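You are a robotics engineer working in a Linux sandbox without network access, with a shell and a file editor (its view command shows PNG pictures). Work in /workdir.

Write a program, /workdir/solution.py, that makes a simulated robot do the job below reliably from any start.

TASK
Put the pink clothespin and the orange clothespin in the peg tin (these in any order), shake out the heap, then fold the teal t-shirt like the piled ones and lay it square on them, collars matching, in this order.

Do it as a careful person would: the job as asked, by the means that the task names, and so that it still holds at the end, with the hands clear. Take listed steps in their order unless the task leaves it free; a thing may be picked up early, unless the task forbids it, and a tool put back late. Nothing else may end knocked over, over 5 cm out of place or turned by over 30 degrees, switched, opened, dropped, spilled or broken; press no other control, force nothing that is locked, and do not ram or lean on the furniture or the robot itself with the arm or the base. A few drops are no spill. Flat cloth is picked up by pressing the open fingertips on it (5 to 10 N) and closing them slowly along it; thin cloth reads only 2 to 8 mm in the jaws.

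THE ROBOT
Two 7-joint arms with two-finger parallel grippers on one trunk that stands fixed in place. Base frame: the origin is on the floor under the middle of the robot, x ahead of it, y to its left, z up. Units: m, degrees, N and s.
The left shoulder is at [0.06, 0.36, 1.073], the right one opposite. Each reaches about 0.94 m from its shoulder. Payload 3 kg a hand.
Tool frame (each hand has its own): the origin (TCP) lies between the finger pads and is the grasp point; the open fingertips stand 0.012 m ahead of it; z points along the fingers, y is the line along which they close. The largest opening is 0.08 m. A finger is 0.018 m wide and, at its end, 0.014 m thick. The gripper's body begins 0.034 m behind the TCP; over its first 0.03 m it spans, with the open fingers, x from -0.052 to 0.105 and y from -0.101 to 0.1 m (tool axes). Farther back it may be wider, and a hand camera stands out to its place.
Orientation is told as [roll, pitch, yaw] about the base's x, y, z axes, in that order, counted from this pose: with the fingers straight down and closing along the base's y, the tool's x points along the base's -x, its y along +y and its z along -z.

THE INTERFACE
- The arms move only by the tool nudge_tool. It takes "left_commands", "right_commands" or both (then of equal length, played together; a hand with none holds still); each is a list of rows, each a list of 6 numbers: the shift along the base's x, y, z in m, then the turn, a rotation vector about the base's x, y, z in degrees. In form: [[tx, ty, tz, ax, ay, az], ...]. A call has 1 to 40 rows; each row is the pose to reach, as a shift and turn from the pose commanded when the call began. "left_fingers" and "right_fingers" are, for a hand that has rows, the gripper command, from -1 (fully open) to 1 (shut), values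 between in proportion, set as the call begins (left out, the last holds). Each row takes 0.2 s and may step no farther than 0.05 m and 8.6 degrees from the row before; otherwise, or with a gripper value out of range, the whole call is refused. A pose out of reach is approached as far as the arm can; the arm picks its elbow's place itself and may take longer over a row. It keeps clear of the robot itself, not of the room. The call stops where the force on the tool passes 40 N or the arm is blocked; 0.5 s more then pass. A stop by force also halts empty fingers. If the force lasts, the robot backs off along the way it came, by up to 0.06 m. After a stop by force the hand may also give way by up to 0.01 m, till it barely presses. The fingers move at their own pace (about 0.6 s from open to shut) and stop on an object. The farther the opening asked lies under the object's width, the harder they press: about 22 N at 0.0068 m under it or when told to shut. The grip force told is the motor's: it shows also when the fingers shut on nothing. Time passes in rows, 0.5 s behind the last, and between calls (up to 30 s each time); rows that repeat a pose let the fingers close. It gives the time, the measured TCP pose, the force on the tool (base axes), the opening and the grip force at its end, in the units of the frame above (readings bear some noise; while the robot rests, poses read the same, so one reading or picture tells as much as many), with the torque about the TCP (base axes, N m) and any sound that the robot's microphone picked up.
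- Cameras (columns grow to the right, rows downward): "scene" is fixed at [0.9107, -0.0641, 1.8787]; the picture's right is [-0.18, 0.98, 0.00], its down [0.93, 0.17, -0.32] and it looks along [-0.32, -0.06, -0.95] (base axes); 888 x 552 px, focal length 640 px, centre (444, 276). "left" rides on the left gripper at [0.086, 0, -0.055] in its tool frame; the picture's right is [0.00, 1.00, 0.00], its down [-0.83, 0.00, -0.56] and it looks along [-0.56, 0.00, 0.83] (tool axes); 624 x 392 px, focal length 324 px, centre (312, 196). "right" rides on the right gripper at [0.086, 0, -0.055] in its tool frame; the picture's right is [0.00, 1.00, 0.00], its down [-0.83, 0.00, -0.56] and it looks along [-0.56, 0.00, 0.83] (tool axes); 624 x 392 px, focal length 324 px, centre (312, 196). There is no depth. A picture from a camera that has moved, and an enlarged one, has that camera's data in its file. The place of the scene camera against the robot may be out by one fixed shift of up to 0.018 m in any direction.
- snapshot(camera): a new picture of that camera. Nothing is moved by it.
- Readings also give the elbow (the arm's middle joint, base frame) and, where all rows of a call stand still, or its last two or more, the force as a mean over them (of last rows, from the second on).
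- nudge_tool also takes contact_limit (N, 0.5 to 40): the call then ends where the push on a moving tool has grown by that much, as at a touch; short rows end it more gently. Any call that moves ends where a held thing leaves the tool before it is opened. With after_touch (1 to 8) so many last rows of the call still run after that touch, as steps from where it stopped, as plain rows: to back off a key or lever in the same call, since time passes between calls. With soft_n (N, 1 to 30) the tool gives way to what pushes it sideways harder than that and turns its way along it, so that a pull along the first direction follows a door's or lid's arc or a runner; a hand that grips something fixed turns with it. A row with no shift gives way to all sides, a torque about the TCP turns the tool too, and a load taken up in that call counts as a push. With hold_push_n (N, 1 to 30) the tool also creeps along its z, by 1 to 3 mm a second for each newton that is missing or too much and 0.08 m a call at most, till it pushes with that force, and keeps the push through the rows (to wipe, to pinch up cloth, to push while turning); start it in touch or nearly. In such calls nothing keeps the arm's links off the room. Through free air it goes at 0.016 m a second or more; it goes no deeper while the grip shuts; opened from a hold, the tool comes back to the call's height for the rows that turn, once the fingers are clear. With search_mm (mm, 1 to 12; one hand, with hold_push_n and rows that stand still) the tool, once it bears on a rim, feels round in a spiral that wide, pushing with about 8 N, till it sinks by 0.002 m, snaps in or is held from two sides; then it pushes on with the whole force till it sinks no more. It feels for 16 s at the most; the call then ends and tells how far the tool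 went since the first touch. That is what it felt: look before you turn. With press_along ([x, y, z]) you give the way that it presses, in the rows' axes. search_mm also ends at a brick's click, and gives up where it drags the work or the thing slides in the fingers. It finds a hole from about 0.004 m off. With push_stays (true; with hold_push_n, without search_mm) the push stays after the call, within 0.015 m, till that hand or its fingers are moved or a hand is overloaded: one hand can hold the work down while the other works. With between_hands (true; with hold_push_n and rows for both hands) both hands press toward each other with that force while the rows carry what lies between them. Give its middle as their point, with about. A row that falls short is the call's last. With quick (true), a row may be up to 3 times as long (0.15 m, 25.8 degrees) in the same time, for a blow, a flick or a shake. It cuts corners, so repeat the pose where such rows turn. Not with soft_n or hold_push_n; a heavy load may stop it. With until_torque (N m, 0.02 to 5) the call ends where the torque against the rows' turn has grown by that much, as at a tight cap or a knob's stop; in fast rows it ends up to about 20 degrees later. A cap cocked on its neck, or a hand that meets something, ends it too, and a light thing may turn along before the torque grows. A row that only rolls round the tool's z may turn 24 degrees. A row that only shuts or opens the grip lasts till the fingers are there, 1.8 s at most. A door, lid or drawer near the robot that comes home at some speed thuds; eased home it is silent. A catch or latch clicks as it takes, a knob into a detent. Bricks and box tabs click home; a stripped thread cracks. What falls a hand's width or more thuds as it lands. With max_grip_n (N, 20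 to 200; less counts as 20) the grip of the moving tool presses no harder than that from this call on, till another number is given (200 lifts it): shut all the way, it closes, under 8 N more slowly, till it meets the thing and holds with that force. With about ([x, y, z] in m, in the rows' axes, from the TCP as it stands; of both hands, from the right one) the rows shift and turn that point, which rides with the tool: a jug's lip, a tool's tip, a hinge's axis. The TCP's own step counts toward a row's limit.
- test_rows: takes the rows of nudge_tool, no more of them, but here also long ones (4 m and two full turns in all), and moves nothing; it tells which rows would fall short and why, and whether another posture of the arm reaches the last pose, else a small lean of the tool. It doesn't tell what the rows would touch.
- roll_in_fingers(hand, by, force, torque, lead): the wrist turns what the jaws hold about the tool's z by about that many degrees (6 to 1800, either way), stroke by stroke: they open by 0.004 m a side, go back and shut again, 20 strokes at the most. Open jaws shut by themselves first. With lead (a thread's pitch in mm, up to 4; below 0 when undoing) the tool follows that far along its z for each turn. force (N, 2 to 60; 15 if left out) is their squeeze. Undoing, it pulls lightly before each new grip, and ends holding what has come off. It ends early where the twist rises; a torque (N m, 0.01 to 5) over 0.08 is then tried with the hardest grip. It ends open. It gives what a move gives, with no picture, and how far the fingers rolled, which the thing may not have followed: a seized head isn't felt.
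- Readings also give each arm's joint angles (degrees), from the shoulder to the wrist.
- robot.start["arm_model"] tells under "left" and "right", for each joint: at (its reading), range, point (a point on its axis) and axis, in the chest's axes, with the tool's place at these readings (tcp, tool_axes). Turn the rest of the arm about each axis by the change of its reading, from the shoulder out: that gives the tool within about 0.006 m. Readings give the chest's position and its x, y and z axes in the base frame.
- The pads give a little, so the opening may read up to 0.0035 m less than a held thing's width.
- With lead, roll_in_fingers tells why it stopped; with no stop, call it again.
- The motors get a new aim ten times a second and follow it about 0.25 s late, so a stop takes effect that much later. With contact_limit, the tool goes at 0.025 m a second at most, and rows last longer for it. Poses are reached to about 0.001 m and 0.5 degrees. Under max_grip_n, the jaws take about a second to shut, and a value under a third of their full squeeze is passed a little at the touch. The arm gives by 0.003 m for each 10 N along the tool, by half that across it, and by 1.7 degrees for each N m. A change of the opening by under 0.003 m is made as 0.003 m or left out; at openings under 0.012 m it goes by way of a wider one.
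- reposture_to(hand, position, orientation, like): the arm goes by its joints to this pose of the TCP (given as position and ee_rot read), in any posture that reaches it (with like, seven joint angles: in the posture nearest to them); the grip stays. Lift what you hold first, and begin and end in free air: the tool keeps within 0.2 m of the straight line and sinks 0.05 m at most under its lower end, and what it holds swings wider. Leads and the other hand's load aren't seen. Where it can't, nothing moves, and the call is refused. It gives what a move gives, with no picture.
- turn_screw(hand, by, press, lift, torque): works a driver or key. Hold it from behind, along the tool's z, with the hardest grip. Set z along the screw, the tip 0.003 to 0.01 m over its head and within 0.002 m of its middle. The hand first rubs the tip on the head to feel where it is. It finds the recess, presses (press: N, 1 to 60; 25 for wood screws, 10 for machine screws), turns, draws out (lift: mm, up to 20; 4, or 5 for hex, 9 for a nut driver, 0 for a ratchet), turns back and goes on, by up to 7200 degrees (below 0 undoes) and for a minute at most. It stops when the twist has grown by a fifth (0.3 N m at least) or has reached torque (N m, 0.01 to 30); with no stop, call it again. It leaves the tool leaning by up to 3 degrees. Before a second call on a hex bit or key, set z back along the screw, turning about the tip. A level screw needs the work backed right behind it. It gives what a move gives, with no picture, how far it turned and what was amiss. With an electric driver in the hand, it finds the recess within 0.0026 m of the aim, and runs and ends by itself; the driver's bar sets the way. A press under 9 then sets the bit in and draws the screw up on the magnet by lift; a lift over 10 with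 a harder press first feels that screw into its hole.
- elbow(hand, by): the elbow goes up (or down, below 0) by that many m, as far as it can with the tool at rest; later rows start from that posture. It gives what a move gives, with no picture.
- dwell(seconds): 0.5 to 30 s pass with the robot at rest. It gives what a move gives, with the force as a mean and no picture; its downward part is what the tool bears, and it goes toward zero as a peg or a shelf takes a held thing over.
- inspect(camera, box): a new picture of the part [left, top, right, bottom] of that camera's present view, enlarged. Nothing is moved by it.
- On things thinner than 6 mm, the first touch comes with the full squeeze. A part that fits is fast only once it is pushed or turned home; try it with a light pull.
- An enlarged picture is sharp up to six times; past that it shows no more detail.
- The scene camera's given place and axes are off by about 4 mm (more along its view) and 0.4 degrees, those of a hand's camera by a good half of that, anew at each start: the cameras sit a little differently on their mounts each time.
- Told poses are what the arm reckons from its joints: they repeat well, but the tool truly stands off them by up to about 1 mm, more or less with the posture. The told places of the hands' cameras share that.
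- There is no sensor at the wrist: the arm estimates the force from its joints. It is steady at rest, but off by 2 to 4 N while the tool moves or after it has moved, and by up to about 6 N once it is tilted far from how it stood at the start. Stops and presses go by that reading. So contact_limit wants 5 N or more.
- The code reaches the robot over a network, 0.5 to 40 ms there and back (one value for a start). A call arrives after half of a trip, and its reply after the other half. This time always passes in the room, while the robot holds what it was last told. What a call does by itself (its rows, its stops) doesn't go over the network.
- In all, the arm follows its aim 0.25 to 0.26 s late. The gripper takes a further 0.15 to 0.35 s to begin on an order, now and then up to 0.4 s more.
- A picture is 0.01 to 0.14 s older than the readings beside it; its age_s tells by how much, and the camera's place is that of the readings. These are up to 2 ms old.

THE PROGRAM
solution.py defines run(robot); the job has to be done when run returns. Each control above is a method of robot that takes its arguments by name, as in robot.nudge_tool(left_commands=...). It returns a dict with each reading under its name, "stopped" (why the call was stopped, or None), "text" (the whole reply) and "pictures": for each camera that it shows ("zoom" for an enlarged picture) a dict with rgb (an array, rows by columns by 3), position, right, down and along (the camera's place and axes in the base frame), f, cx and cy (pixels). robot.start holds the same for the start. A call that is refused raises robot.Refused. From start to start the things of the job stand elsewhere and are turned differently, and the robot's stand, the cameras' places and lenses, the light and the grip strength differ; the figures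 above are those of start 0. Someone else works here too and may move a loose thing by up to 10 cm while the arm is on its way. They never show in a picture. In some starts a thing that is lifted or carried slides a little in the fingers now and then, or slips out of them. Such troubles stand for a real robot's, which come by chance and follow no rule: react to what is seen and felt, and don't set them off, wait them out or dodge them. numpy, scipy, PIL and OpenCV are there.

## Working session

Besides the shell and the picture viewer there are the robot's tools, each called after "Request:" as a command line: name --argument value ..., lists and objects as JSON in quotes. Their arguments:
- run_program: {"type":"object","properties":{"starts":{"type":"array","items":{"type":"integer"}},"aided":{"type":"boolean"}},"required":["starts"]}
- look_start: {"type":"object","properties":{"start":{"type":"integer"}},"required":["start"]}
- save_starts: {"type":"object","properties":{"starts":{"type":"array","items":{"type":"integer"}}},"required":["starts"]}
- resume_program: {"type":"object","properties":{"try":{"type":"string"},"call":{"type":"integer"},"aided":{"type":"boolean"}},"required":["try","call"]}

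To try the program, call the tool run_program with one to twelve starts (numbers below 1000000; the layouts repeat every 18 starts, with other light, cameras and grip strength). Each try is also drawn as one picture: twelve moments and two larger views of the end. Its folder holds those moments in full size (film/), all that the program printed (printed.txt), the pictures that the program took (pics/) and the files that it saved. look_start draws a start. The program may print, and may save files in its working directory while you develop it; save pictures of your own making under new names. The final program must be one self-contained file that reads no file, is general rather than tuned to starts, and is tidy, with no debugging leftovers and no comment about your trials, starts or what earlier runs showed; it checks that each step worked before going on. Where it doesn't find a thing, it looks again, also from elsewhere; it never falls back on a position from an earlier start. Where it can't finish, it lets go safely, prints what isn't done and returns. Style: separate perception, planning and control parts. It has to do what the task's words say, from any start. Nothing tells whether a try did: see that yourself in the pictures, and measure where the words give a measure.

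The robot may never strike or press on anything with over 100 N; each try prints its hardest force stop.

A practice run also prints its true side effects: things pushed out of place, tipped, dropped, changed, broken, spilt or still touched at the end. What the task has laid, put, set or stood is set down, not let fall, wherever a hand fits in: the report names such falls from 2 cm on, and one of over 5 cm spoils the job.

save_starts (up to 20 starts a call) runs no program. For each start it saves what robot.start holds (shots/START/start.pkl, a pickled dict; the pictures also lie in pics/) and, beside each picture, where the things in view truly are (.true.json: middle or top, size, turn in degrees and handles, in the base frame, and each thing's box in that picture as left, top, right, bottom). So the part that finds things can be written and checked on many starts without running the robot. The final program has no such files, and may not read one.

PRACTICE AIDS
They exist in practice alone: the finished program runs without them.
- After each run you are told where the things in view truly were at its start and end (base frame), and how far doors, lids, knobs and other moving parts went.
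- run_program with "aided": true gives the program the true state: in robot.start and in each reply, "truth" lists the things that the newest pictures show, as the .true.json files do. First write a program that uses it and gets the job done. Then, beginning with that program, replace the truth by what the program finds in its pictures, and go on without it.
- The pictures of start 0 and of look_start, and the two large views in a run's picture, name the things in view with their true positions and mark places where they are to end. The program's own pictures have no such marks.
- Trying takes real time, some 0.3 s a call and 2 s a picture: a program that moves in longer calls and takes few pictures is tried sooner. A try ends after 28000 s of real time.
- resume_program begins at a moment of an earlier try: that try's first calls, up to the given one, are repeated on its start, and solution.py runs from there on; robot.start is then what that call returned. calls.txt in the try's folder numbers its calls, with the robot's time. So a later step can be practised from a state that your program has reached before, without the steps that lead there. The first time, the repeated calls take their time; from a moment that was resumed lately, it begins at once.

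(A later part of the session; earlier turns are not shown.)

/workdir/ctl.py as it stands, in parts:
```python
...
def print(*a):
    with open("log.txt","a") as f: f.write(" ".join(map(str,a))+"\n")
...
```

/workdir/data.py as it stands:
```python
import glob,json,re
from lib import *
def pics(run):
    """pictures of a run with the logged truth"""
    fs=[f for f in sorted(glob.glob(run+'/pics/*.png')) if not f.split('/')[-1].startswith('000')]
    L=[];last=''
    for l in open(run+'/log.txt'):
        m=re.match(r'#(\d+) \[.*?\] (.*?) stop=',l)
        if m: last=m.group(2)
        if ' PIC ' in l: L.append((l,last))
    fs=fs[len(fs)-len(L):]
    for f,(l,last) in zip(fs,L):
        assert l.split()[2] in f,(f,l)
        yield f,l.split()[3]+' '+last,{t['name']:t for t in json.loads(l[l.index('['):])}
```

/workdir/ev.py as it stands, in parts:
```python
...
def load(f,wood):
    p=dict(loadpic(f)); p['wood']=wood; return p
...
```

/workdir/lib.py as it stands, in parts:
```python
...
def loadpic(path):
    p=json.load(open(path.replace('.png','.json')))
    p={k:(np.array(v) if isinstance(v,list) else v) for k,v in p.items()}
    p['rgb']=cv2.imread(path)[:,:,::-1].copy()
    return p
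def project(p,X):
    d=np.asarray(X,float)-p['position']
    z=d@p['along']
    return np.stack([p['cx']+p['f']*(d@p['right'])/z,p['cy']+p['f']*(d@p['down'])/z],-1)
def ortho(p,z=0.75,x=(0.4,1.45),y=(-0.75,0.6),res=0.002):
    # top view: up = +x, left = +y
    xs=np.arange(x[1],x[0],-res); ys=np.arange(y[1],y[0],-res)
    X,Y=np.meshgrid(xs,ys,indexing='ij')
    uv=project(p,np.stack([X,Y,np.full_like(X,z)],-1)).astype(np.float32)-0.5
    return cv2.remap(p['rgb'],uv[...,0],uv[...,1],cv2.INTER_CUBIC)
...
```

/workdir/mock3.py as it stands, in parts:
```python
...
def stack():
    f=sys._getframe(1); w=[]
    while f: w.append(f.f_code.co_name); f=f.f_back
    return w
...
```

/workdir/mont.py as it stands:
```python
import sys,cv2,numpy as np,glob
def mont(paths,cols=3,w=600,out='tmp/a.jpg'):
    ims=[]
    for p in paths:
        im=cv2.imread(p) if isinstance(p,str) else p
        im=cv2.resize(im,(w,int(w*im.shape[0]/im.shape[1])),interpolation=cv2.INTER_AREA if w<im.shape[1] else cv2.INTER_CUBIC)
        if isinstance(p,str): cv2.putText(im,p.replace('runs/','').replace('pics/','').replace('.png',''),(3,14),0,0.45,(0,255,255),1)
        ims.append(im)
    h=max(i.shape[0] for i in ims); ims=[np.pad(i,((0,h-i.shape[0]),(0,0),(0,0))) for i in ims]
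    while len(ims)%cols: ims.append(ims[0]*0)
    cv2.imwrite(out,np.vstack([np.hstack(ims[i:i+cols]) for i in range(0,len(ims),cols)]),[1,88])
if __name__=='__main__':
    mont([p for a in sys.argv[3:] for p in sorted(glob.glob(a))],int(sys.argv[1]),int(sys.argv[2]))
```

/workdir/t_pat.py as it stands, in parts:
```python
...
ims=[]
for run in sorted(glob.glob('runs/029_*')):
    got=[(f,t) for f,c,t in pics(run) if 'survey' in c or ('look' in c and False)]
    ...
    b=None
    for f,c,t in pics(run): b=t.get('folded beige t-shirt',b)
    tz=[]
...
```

View /workdir/tmp/a1.jpg

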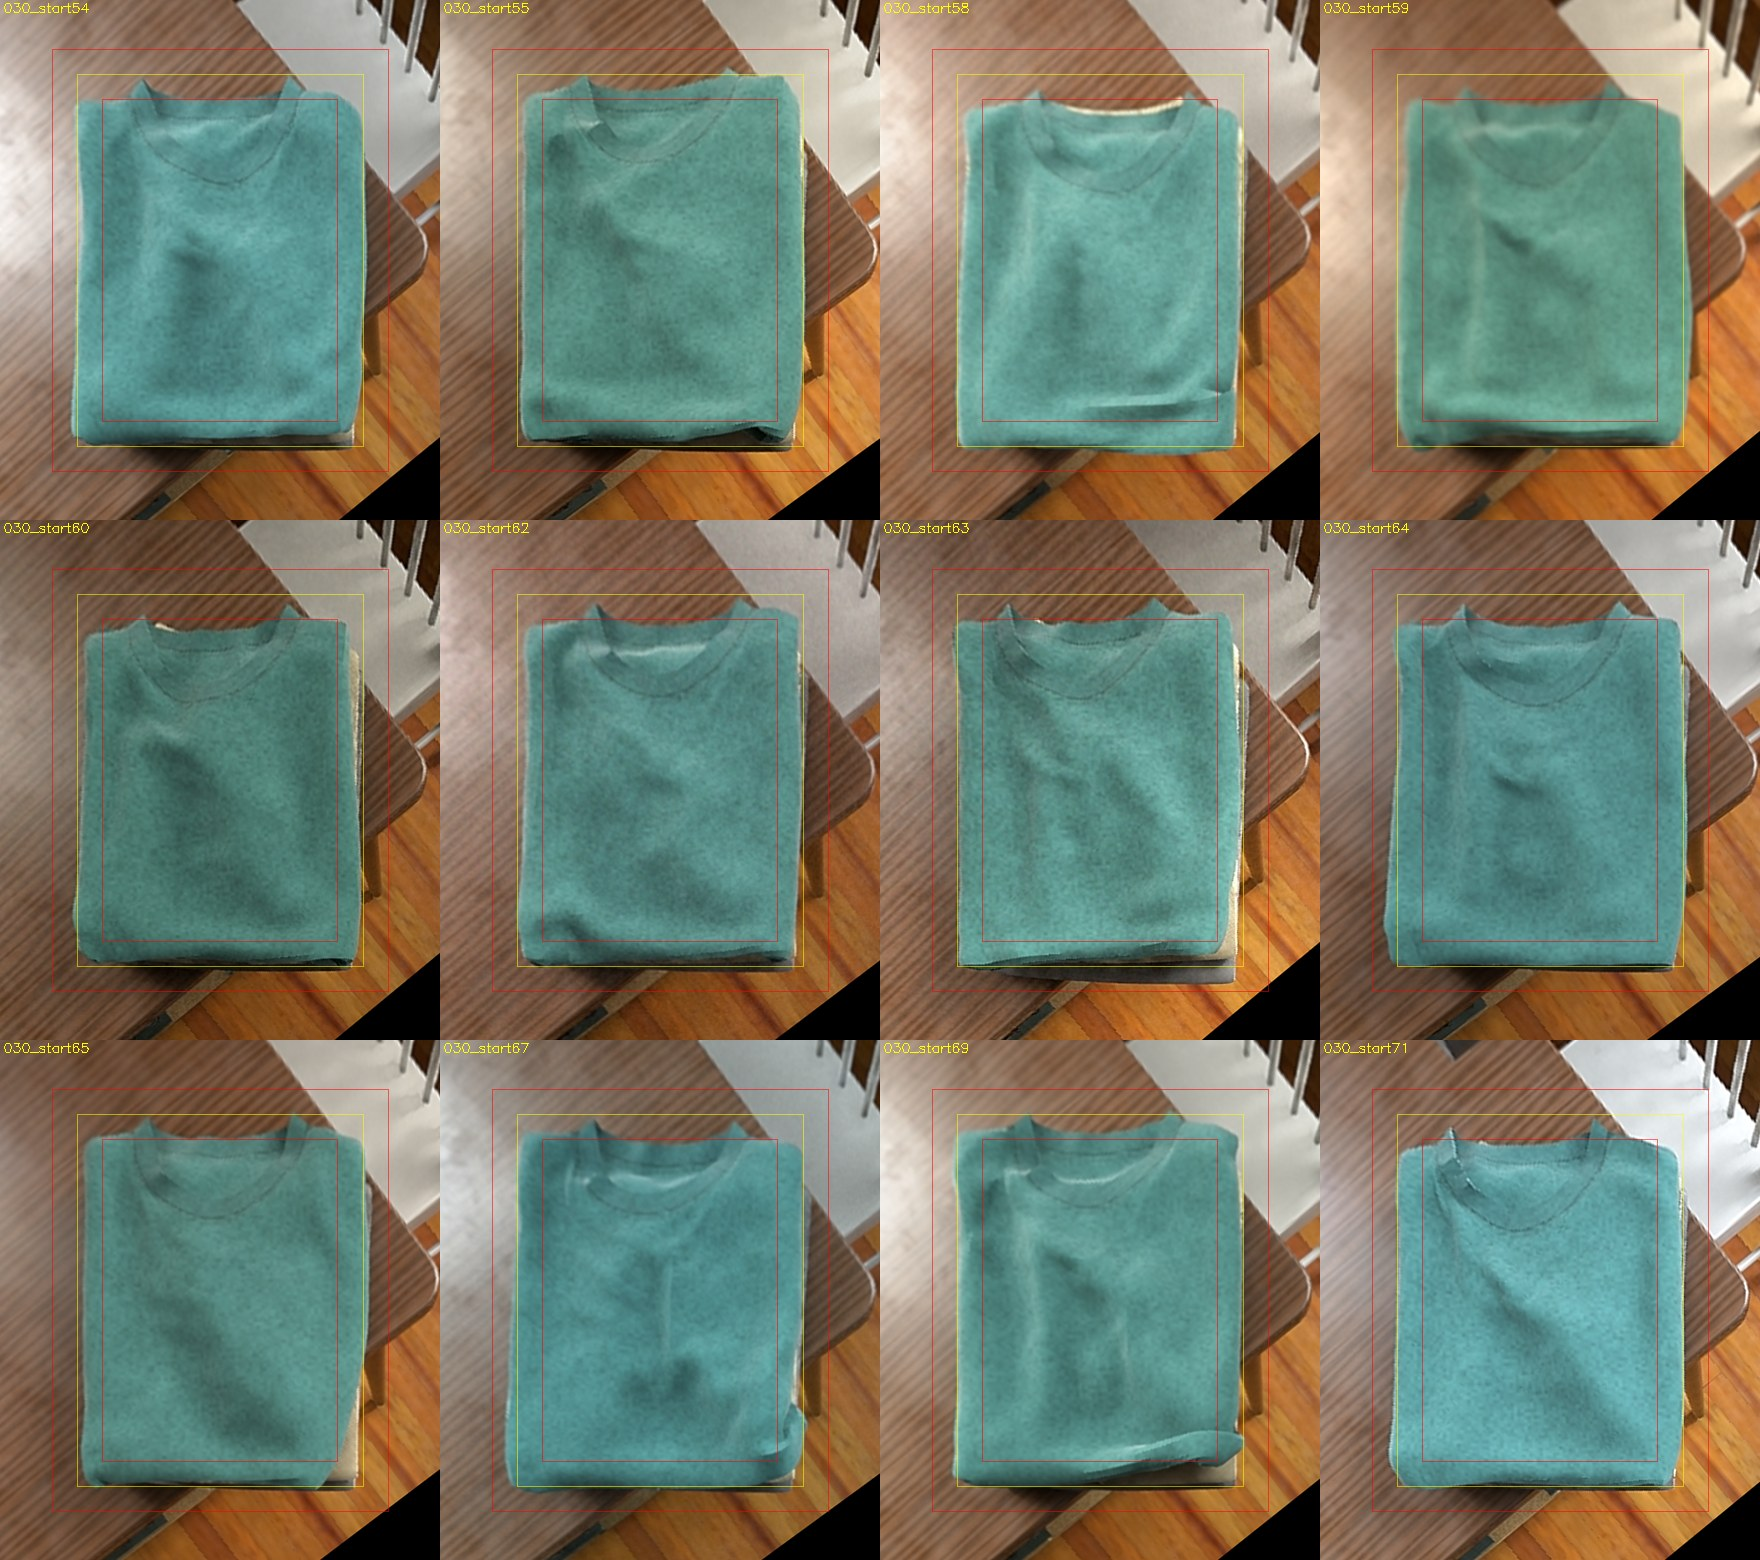

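View /workdir/tmp/a2.jpg

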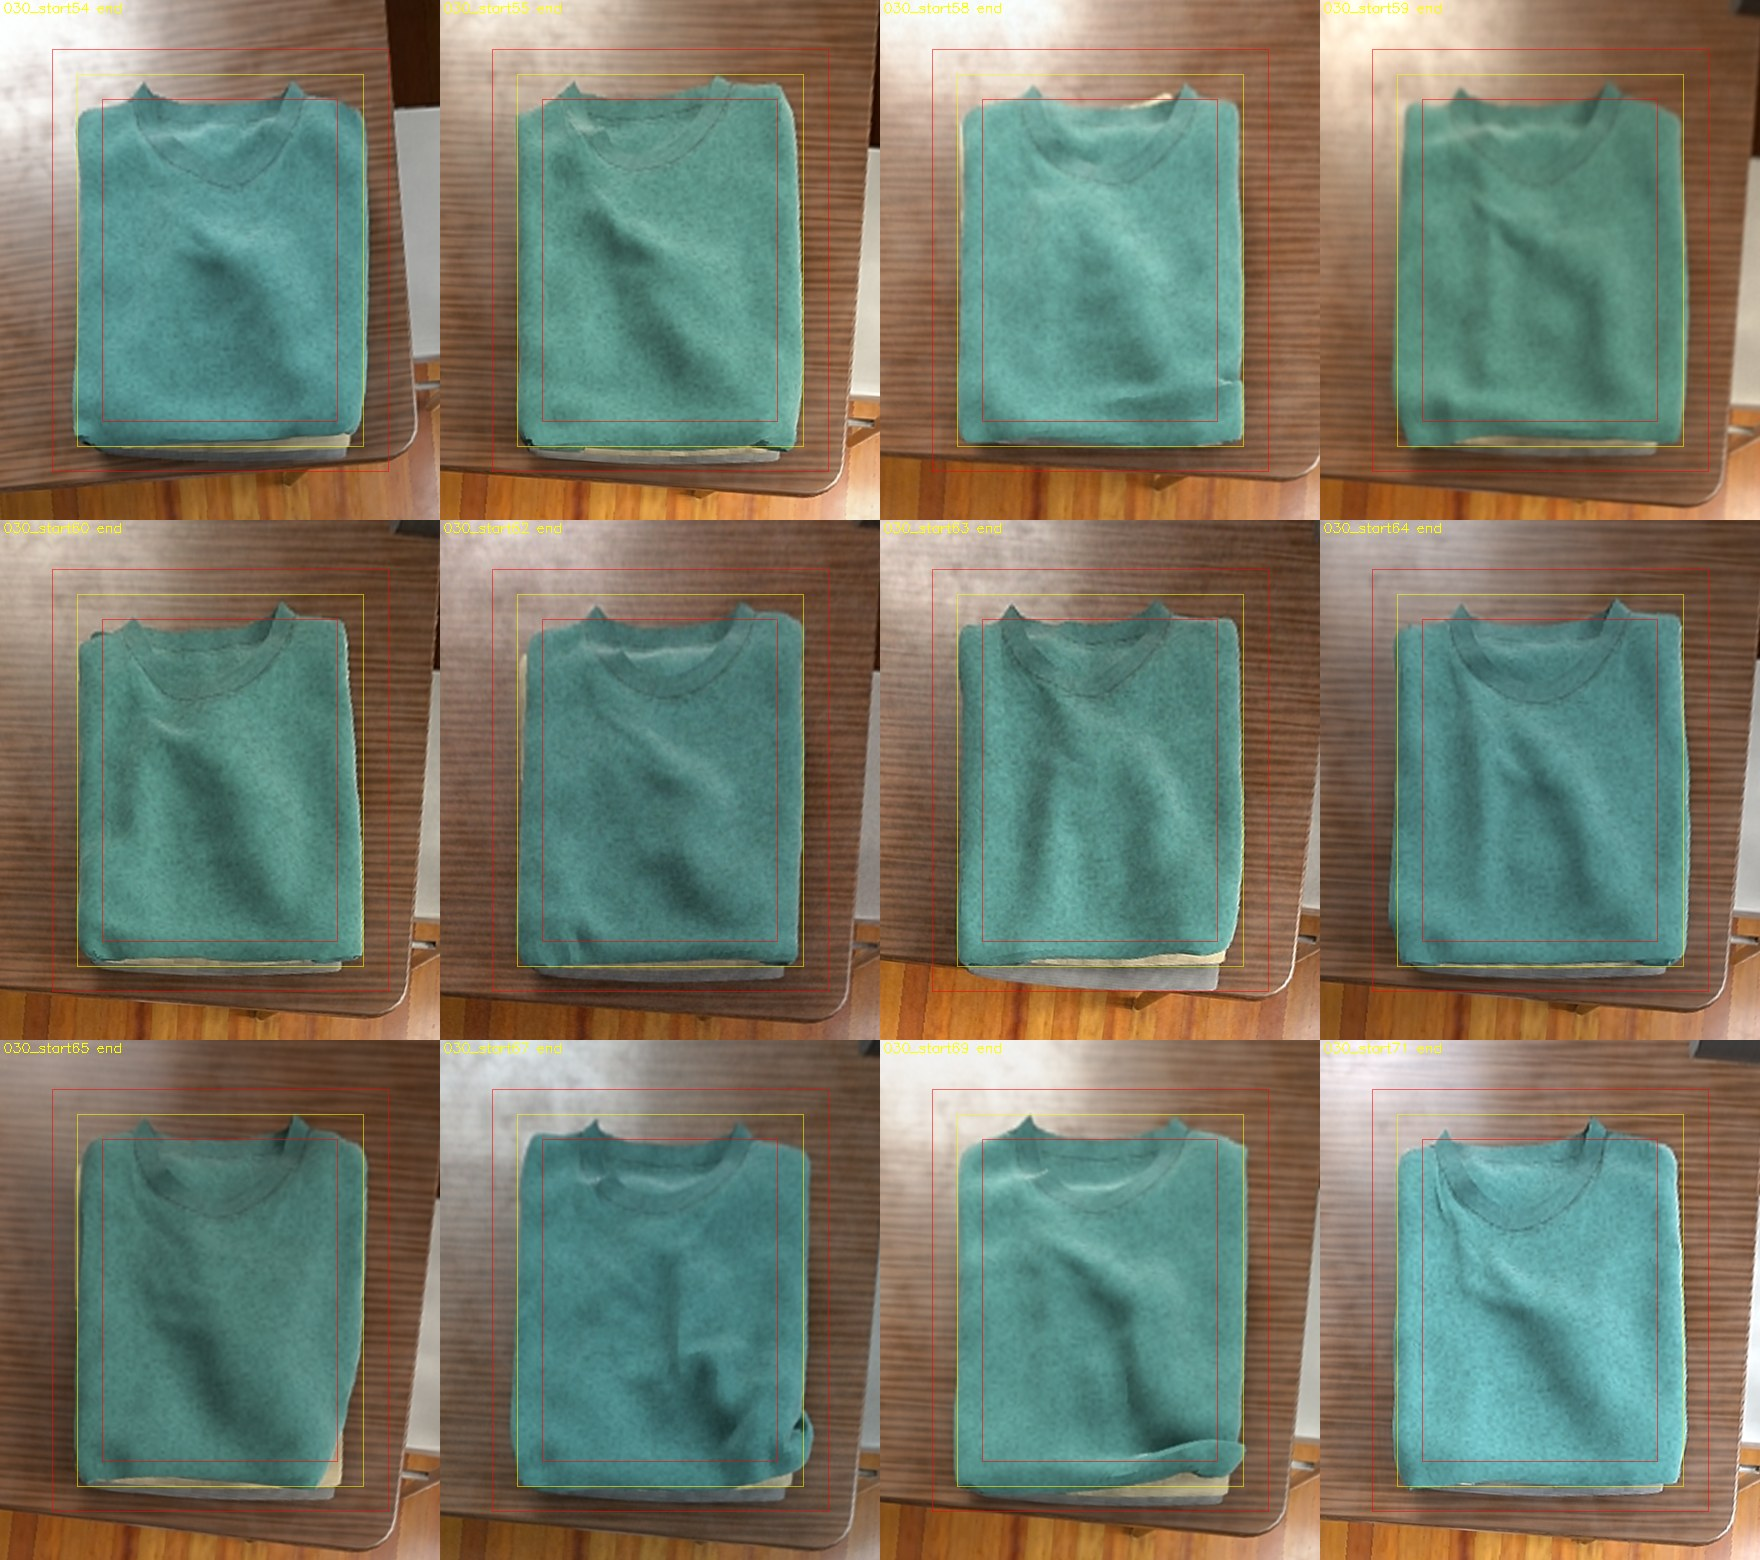

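```bash
cd /workdir && python - <<'E'
import glob,json,numpy as np,re
for r in sorted(glob.glob('runs/030_*')):
    C=[l.split() for l in open(r+'/calls.txt') if l[0].isdigit()]
    t=[float(c[1]) for c in C]; nm=[c[3] for c in C]
    snaps=[i for i,n in enumerate(nm) if n=='snapshot']
    fs=[f for f in sorted(glob.glob(r+'/pics/*.png')) if '/000' not in f]
    fs=fs[len(fs)-len(snaps):]
    k=[i for i,f in enumerate(fs) if 'right' in f and np.linalg.norm(np.array(json.load(open(f[:-4]+'.json'))['position'])-[0.398,-0.441,1.309])<0.012][-1]
    d=lambda a,b:' '.join('%.1f'%(t[i]-t[i-1]) for i in range(snaps[a]+1,snaps[b]))
    print(r[9:],fs[k-1][-13:],'COLLAR',d(k-1,k)); print('      FOLDEND',d(k-2,k-1),'| WAIST calls',snaps[k-2]-snaps[k-3])
E
```

```text
start54 203_right.png COLLAR 3.2 1.9 4.5 2.9 0.7 1.9 4.4 0.7 4.3 1.3 5.5 2.0 1.5 2.3 1.8
      FOLDEND 2.2 1.9 1.9 4.1 1.3 1.3 1.3 1.2 2.5 | WAIST calls 25
start55 184_right.png COLLAR 3.4 2.0 4.1 0.7 4.2 1.3 4.9 5.7 1.4 1.6 1.3
      FOLDEND 2.3 2.0 4.1 1.3 1.3 1.6 1.1 2.4 | WAIST calls 27
start58 193_right.png COLLAR 3.2 1.9 3.7 0.7 2.4 0.7 1.8 1.9 3.5 0.7 4.2 1.5 4.9 1.3 1.3 2.0 1.3
      FOLDEND 2.3 1.9 3.7 0.7 1.3 1.3 1.2 2.5 | WAIST calls 24
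start59 224_right.png COLLAR 3.2 1.9 4.1 0.7 4.1 1.3 5.5 2.1 1.4 1.6 1.1
      FOLDEND 2.1 2.0 1.9 3.7 1.2 1.3 1.4 1.2 2.3 | WAIST calls 28
start60 214_right.png COLLAR 3.3 2.0 3.7 0.7 4.9 2.1 5.5 6.4 1.5 2.3 1.1
      FOLDEND 2.1 1.9 4.0 1.2 1.3 1.4 1.1 2.3 | WAIST calls 27
start62 185_right.png COLLAR 3.3 2.0 4.0 0.7 4.0 2.0 5.7 5.7 1.3 2.3 1.8
      FOLDEND 2.1 2.0 4.1 1.2 1.3 1.3 1.1 2.3 | WAIST calls 27
start63 197_right.png COLLAR 3.2 1.9 4.6 1.2 4.6 2.1 5.5 2.0 1.5 1.5 1.1
      FOLDEND 2.1 1.9 4.5 1.3 1.3 1.3 1.2 2.3 | WAIST calls 23
start64 206_right.png COLLAR 3.2 2.0 3.7 0.7 4.2 1.4 4.8 1.4 1.4 2.3 1.2
      FOLDEND 2.2 1.9 1.9 3.5 0.8 1.3 2.3 1.2 2.3 | WAIST calls 33
start65 189_right.png COLLAR 3.2 1.9 4.0 2.8 0.7 2.0 4.1 0.7 4.5 2.1 5.6 1.7 1.4 2.3 1.9
      FOLDEND 2.2 1.9 3.9 1.2 1.4 1.3 1.1 2.3 | WAIST calls 32
start67 191_right.png COLLAR 3.1 1.9 3.8 0.7 3.9 1.3 5.1 5.7 2.1 2.2 1.2
      FOLDEND 2.3 1.9 3.7 0.8 1.3 1.3 1.3 2.3 | WAIST calls 23
start69 197_right.png COLLAR 3.2 2.8 1.9 3.9 0.7 3.9 1.3 4.9 1.3 1.4 1.7 1.2
      FOLDEND 2.2 1.9 1.9 3.7 1.2 1.3 1.4 1.3 2.3 | WAIST calls 21
start71 211_right.png COLLAR 3.4 1.9 4.5 0.7 3.9 1.4 5.5 6.4 1.3 2.3 1.9
      FOLDEND 2.1 1.9 4.6 1.2 1.3 1.3 1.3 2.3 | WAIST calls 31
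```

```bash
cd /workdir && cat > t_dbl.py <<'E'
import glob,json,numpy as np,re,cv2,sys,os
from lib import *
from mont import mont
A=[];B=[]
for r in sorted(glob.glob('runs/'+sys.argv[1])):
    fs=[f for f in sorted(glob.glob(r+'/pics/*.png')) if '/000' not in f]
    k=[i for i,f in enumerate(fs) if 'right' in f and np.linalg.norm(np.array(json.load(open(f[:-4]+'.json'))['position'])-[0.398,-0.441,1.309])<0.012][-1]
    f=fs[k-2]
    im=ortho(loadpic(f),0.757,(0.52,0.95),(-0.45,0.15),0.00125)[:,:,::-1].copy(); cv2.putText(im,f[9:],(3,12),0,0.45,(0,255,255),1); A.append(im)
    f=fs[k-1]
    im=cv2.imread(f); cv2.putText(im,f[9:],(3,12),0,0.45,(0,255,255),1); B.append(im)
mont(A,4,A[0].shape[1]); os.replace('tmp/a.jpg','tmp/a1.jpg'); mont(B,4,480); os.replace('tmp/a.jpg','tmp/a2.jpg')
E
python t_dbl.py '030_*'
```

```text
(no output)
```

View /workdir/tmp/a1.jpg

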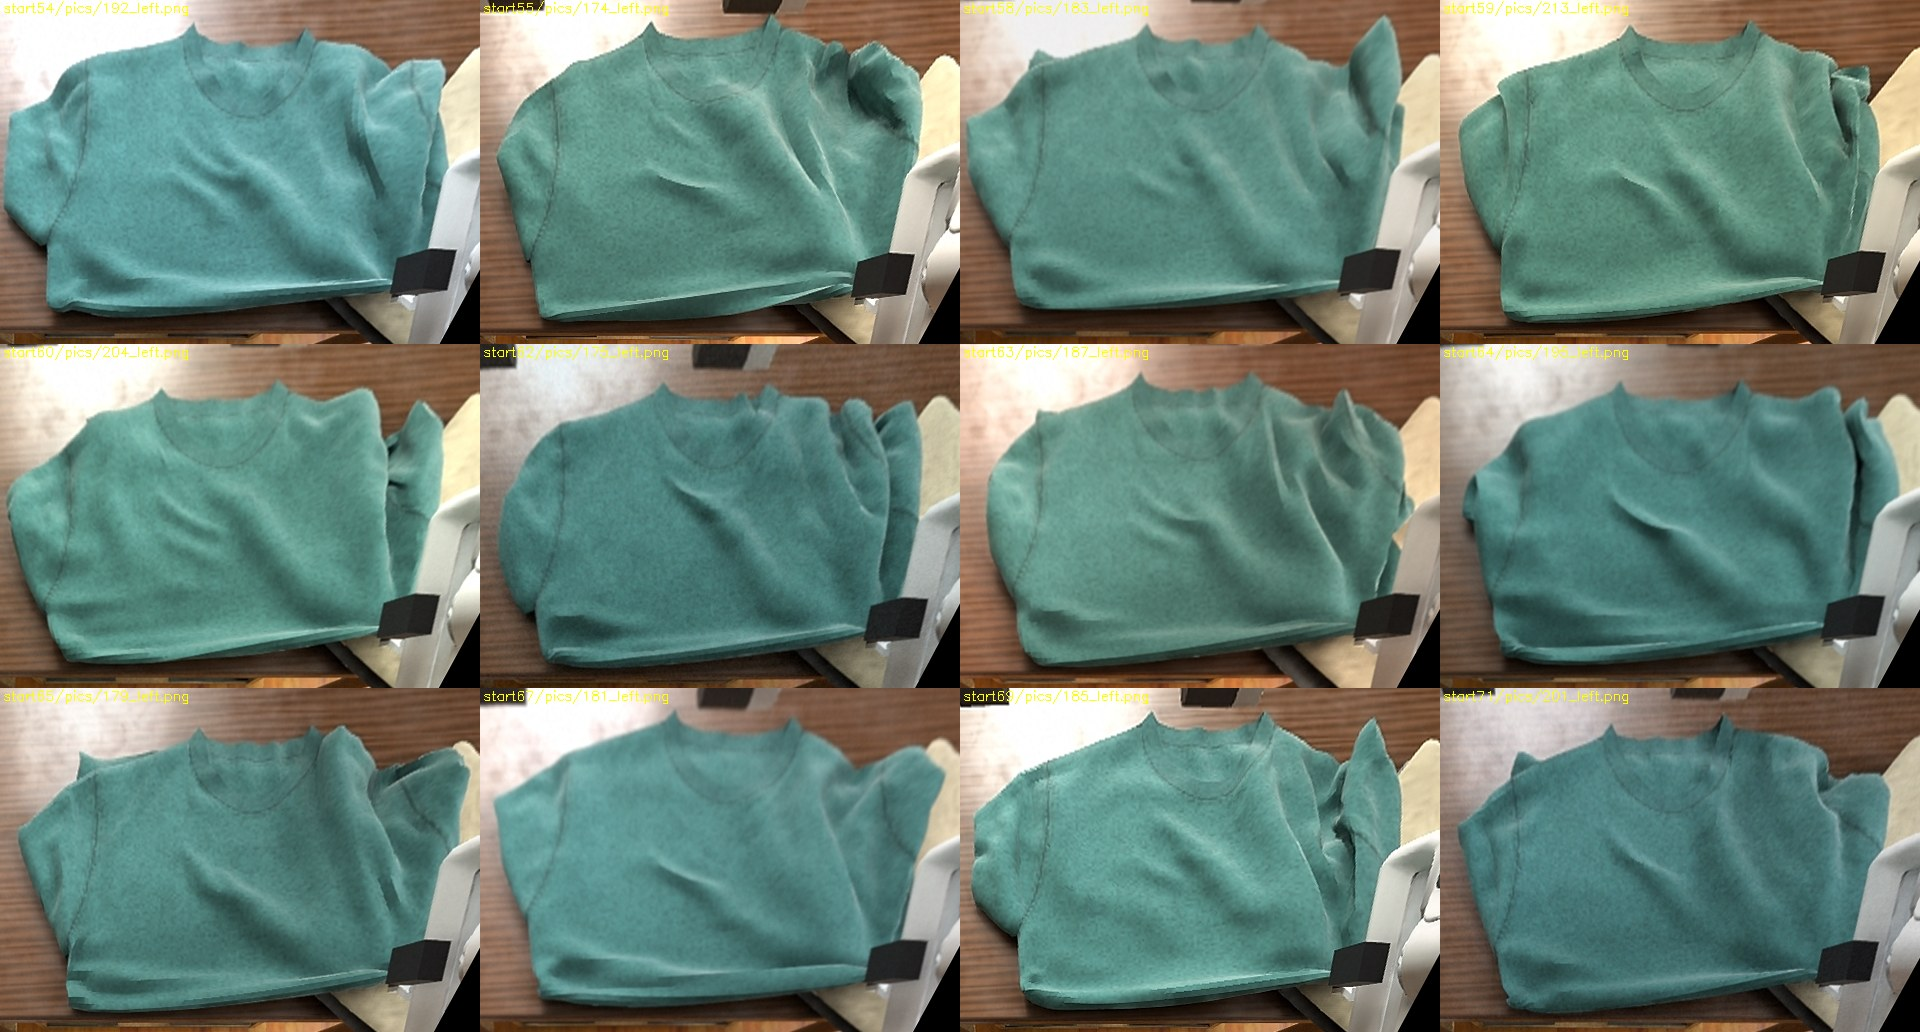

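```bash
cd /workdir && python st.py '028_*' 'look:7\d\d lay_on_pile' left raw 162,60,462,392 320 6 0
```

```text
(no output)
```

View /workdir/tmp/a.jpg

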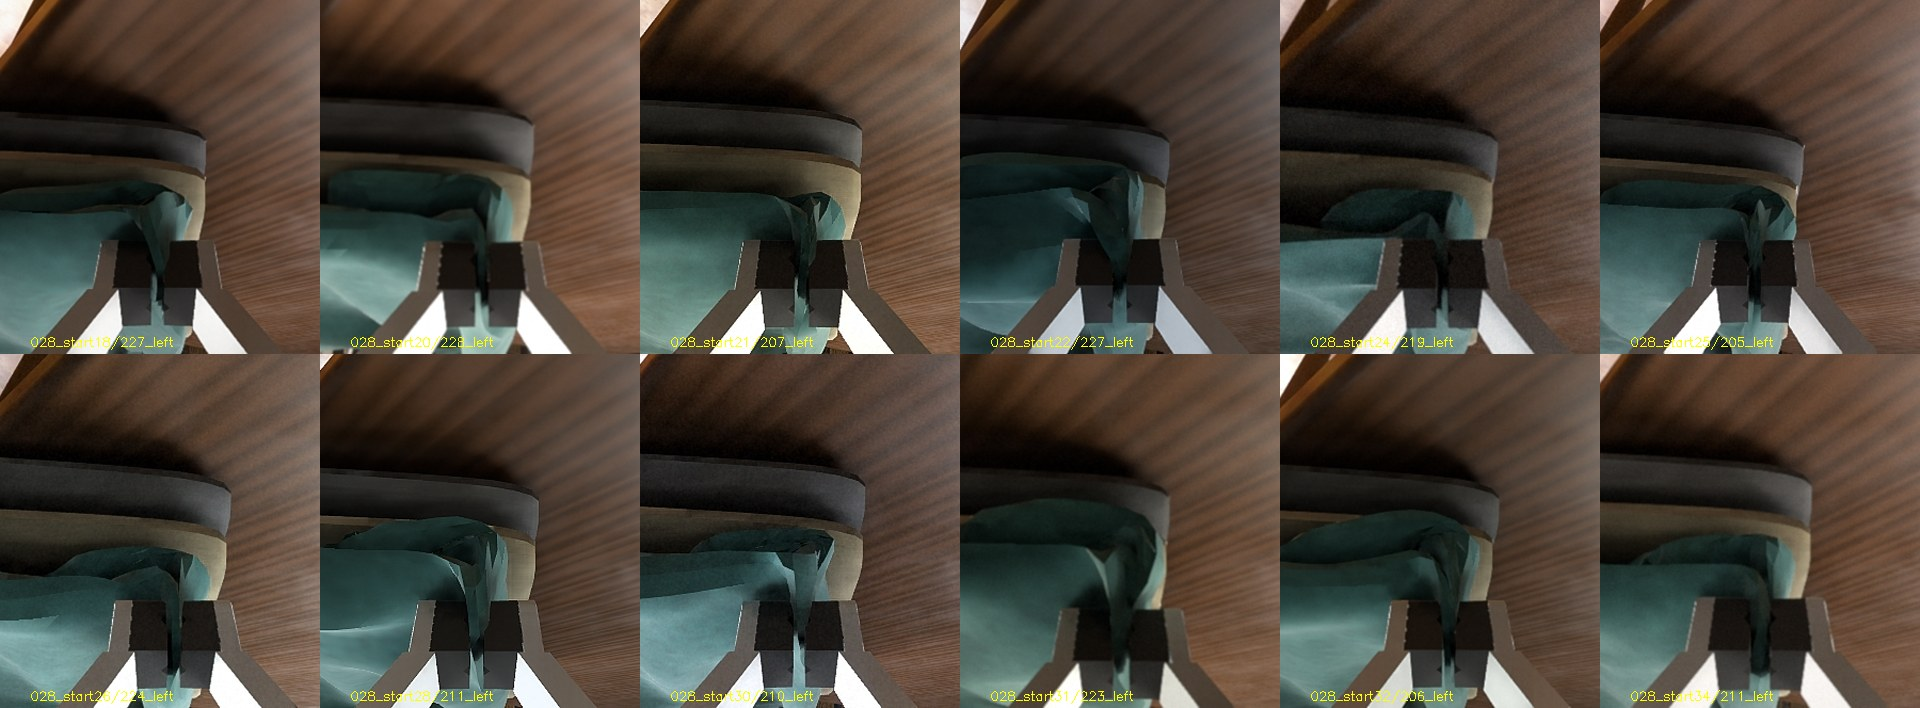

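```bash
cd /workdir && cat > t_h.py <<'E'
import glob,re,cv2,numpy as np,sys
from data import pics
from lib import *
from mont import mont
def warp(p,c,ang,z,res=0.0015,A=0.21,B=0.165):
    a=np.arange(A,-A,-res); b=np.arange(B,-B,-res); X,Y=np.meshgrid(a,b,indexing='ij'); t=np.radians(ang)
    P=np.stack([c[0]+X*np.cos(t)-Y*np.sin(t),c[1]+X*np.sin(t)+Y*np.cos(t),np.full_like(X,z)],-1)
    uv=project(p,P).astype(np.float32)-0.5
    return cv2.remap(p['g'],uv[...,0],uv[...,1],cv2.INTER_LINEAR),cv2.remap(p['rgb'],uv[...,0],uv[...,1],cv2.INTER_LINEAR)
def height(fs,c,ang):
    ps=[loadpic(f) for f in fs]
    for p in ps:
        g=np.log(p['rgb'].astype(np.float32).mean(2)+5); p['g']=cv2.GaussianBlur(g,(0,0),0.8)-cv2.GaussianBlur(g,(0,0),4)
    zs=np.arange(0.785,0.85,0.0015); C=[]
    for z in zs:
        W=[warp(p,c,ang,z)[0] for p in ps]; bl=lambda x:cv2.GaussianBlur(x,(0,0),4.5)
        C.append(sum(bl(W[i]*W[j])/np.sqrt(bl(W[i]**2)*bl(W[j]**2)+1e-12) for i,j in((0,1),(1,2),(0,2))))
    H=cv2.medianBlur((zs[np.argmax(C,0)]-0.789).astype(np.float32),5); rgb=warp(ps[1],c,ang,0.805)[1].astype(int)
    return H,(rgb[...,1]>rgb[...,0]*1.15)
ims=[]
for run in sorted(glob.glob('runs/029_*')):
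    if run[-2:] in('48','52'): continue
    b=None;got=[]
    for f,c,t in pics(run):
        if 'survey' in c: got.append(f); b=t.get('folded beige t-shirt',b)
        else: b=t.get('folded beige t-shirt',b)
    if b['yaw']<-110: b=dict(centre=[0.76,-0.39],yaw=-87)
    out=[]
    for fs in(got[:3],got[3:6]):
        H,m=height(fs,b['centre'],b['yaw']+90); m=cv2.erode(m.astype(np.uint8),np.ones((7,7)))>0
        im=cv2.applyColorMap(np.clip(H/0.05*255,0,255).astype(np.uint8),cv2.COLORMAP_JET); im[~m]=0
        cv2.putText(im,run[-2:],(3,12),0,0.45,(255,255,255),1); ims.append(im); out.append((np.percentile(H[m],[5,50,95])*1000).round())
    print(run,out)
mont(ims,8,ims[0].shape[1])
E
python t_h.py
```

```text
runs/029_start37 [array([ 7., 22., 38.]), array([ 7., 22., 35.])]
runs/029_start38 [array([11., 22., 32.]), array([17., 27., 35.])]
runs/029_start39 [array([ 8., 17., 29.]), array([ 8., 14., 24.])]
runs/029_start41 [array([13., 22., 36.]), array([11., 19., 34.])]
runs/029_start43 [array([15., 27., 43.]), array([13., 24., 38.])]
runs/029_start45 [array([15., 23., 36.]), array([13., 20., 34.])]
runs/029_start47 [array([ 7., 23., 41.]), array([ 4., 20., 35.])]
runs/029_start50 [array([13., 22., 32.]), array([14., 22., 29.])]
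runs/029_start51 [array([ 9., 22., 36.]), array([ 9., 19., 34.])]
runs/029_start53 [array([ 8., 19., 35.]), array([ 8., 17., 31.])]
```

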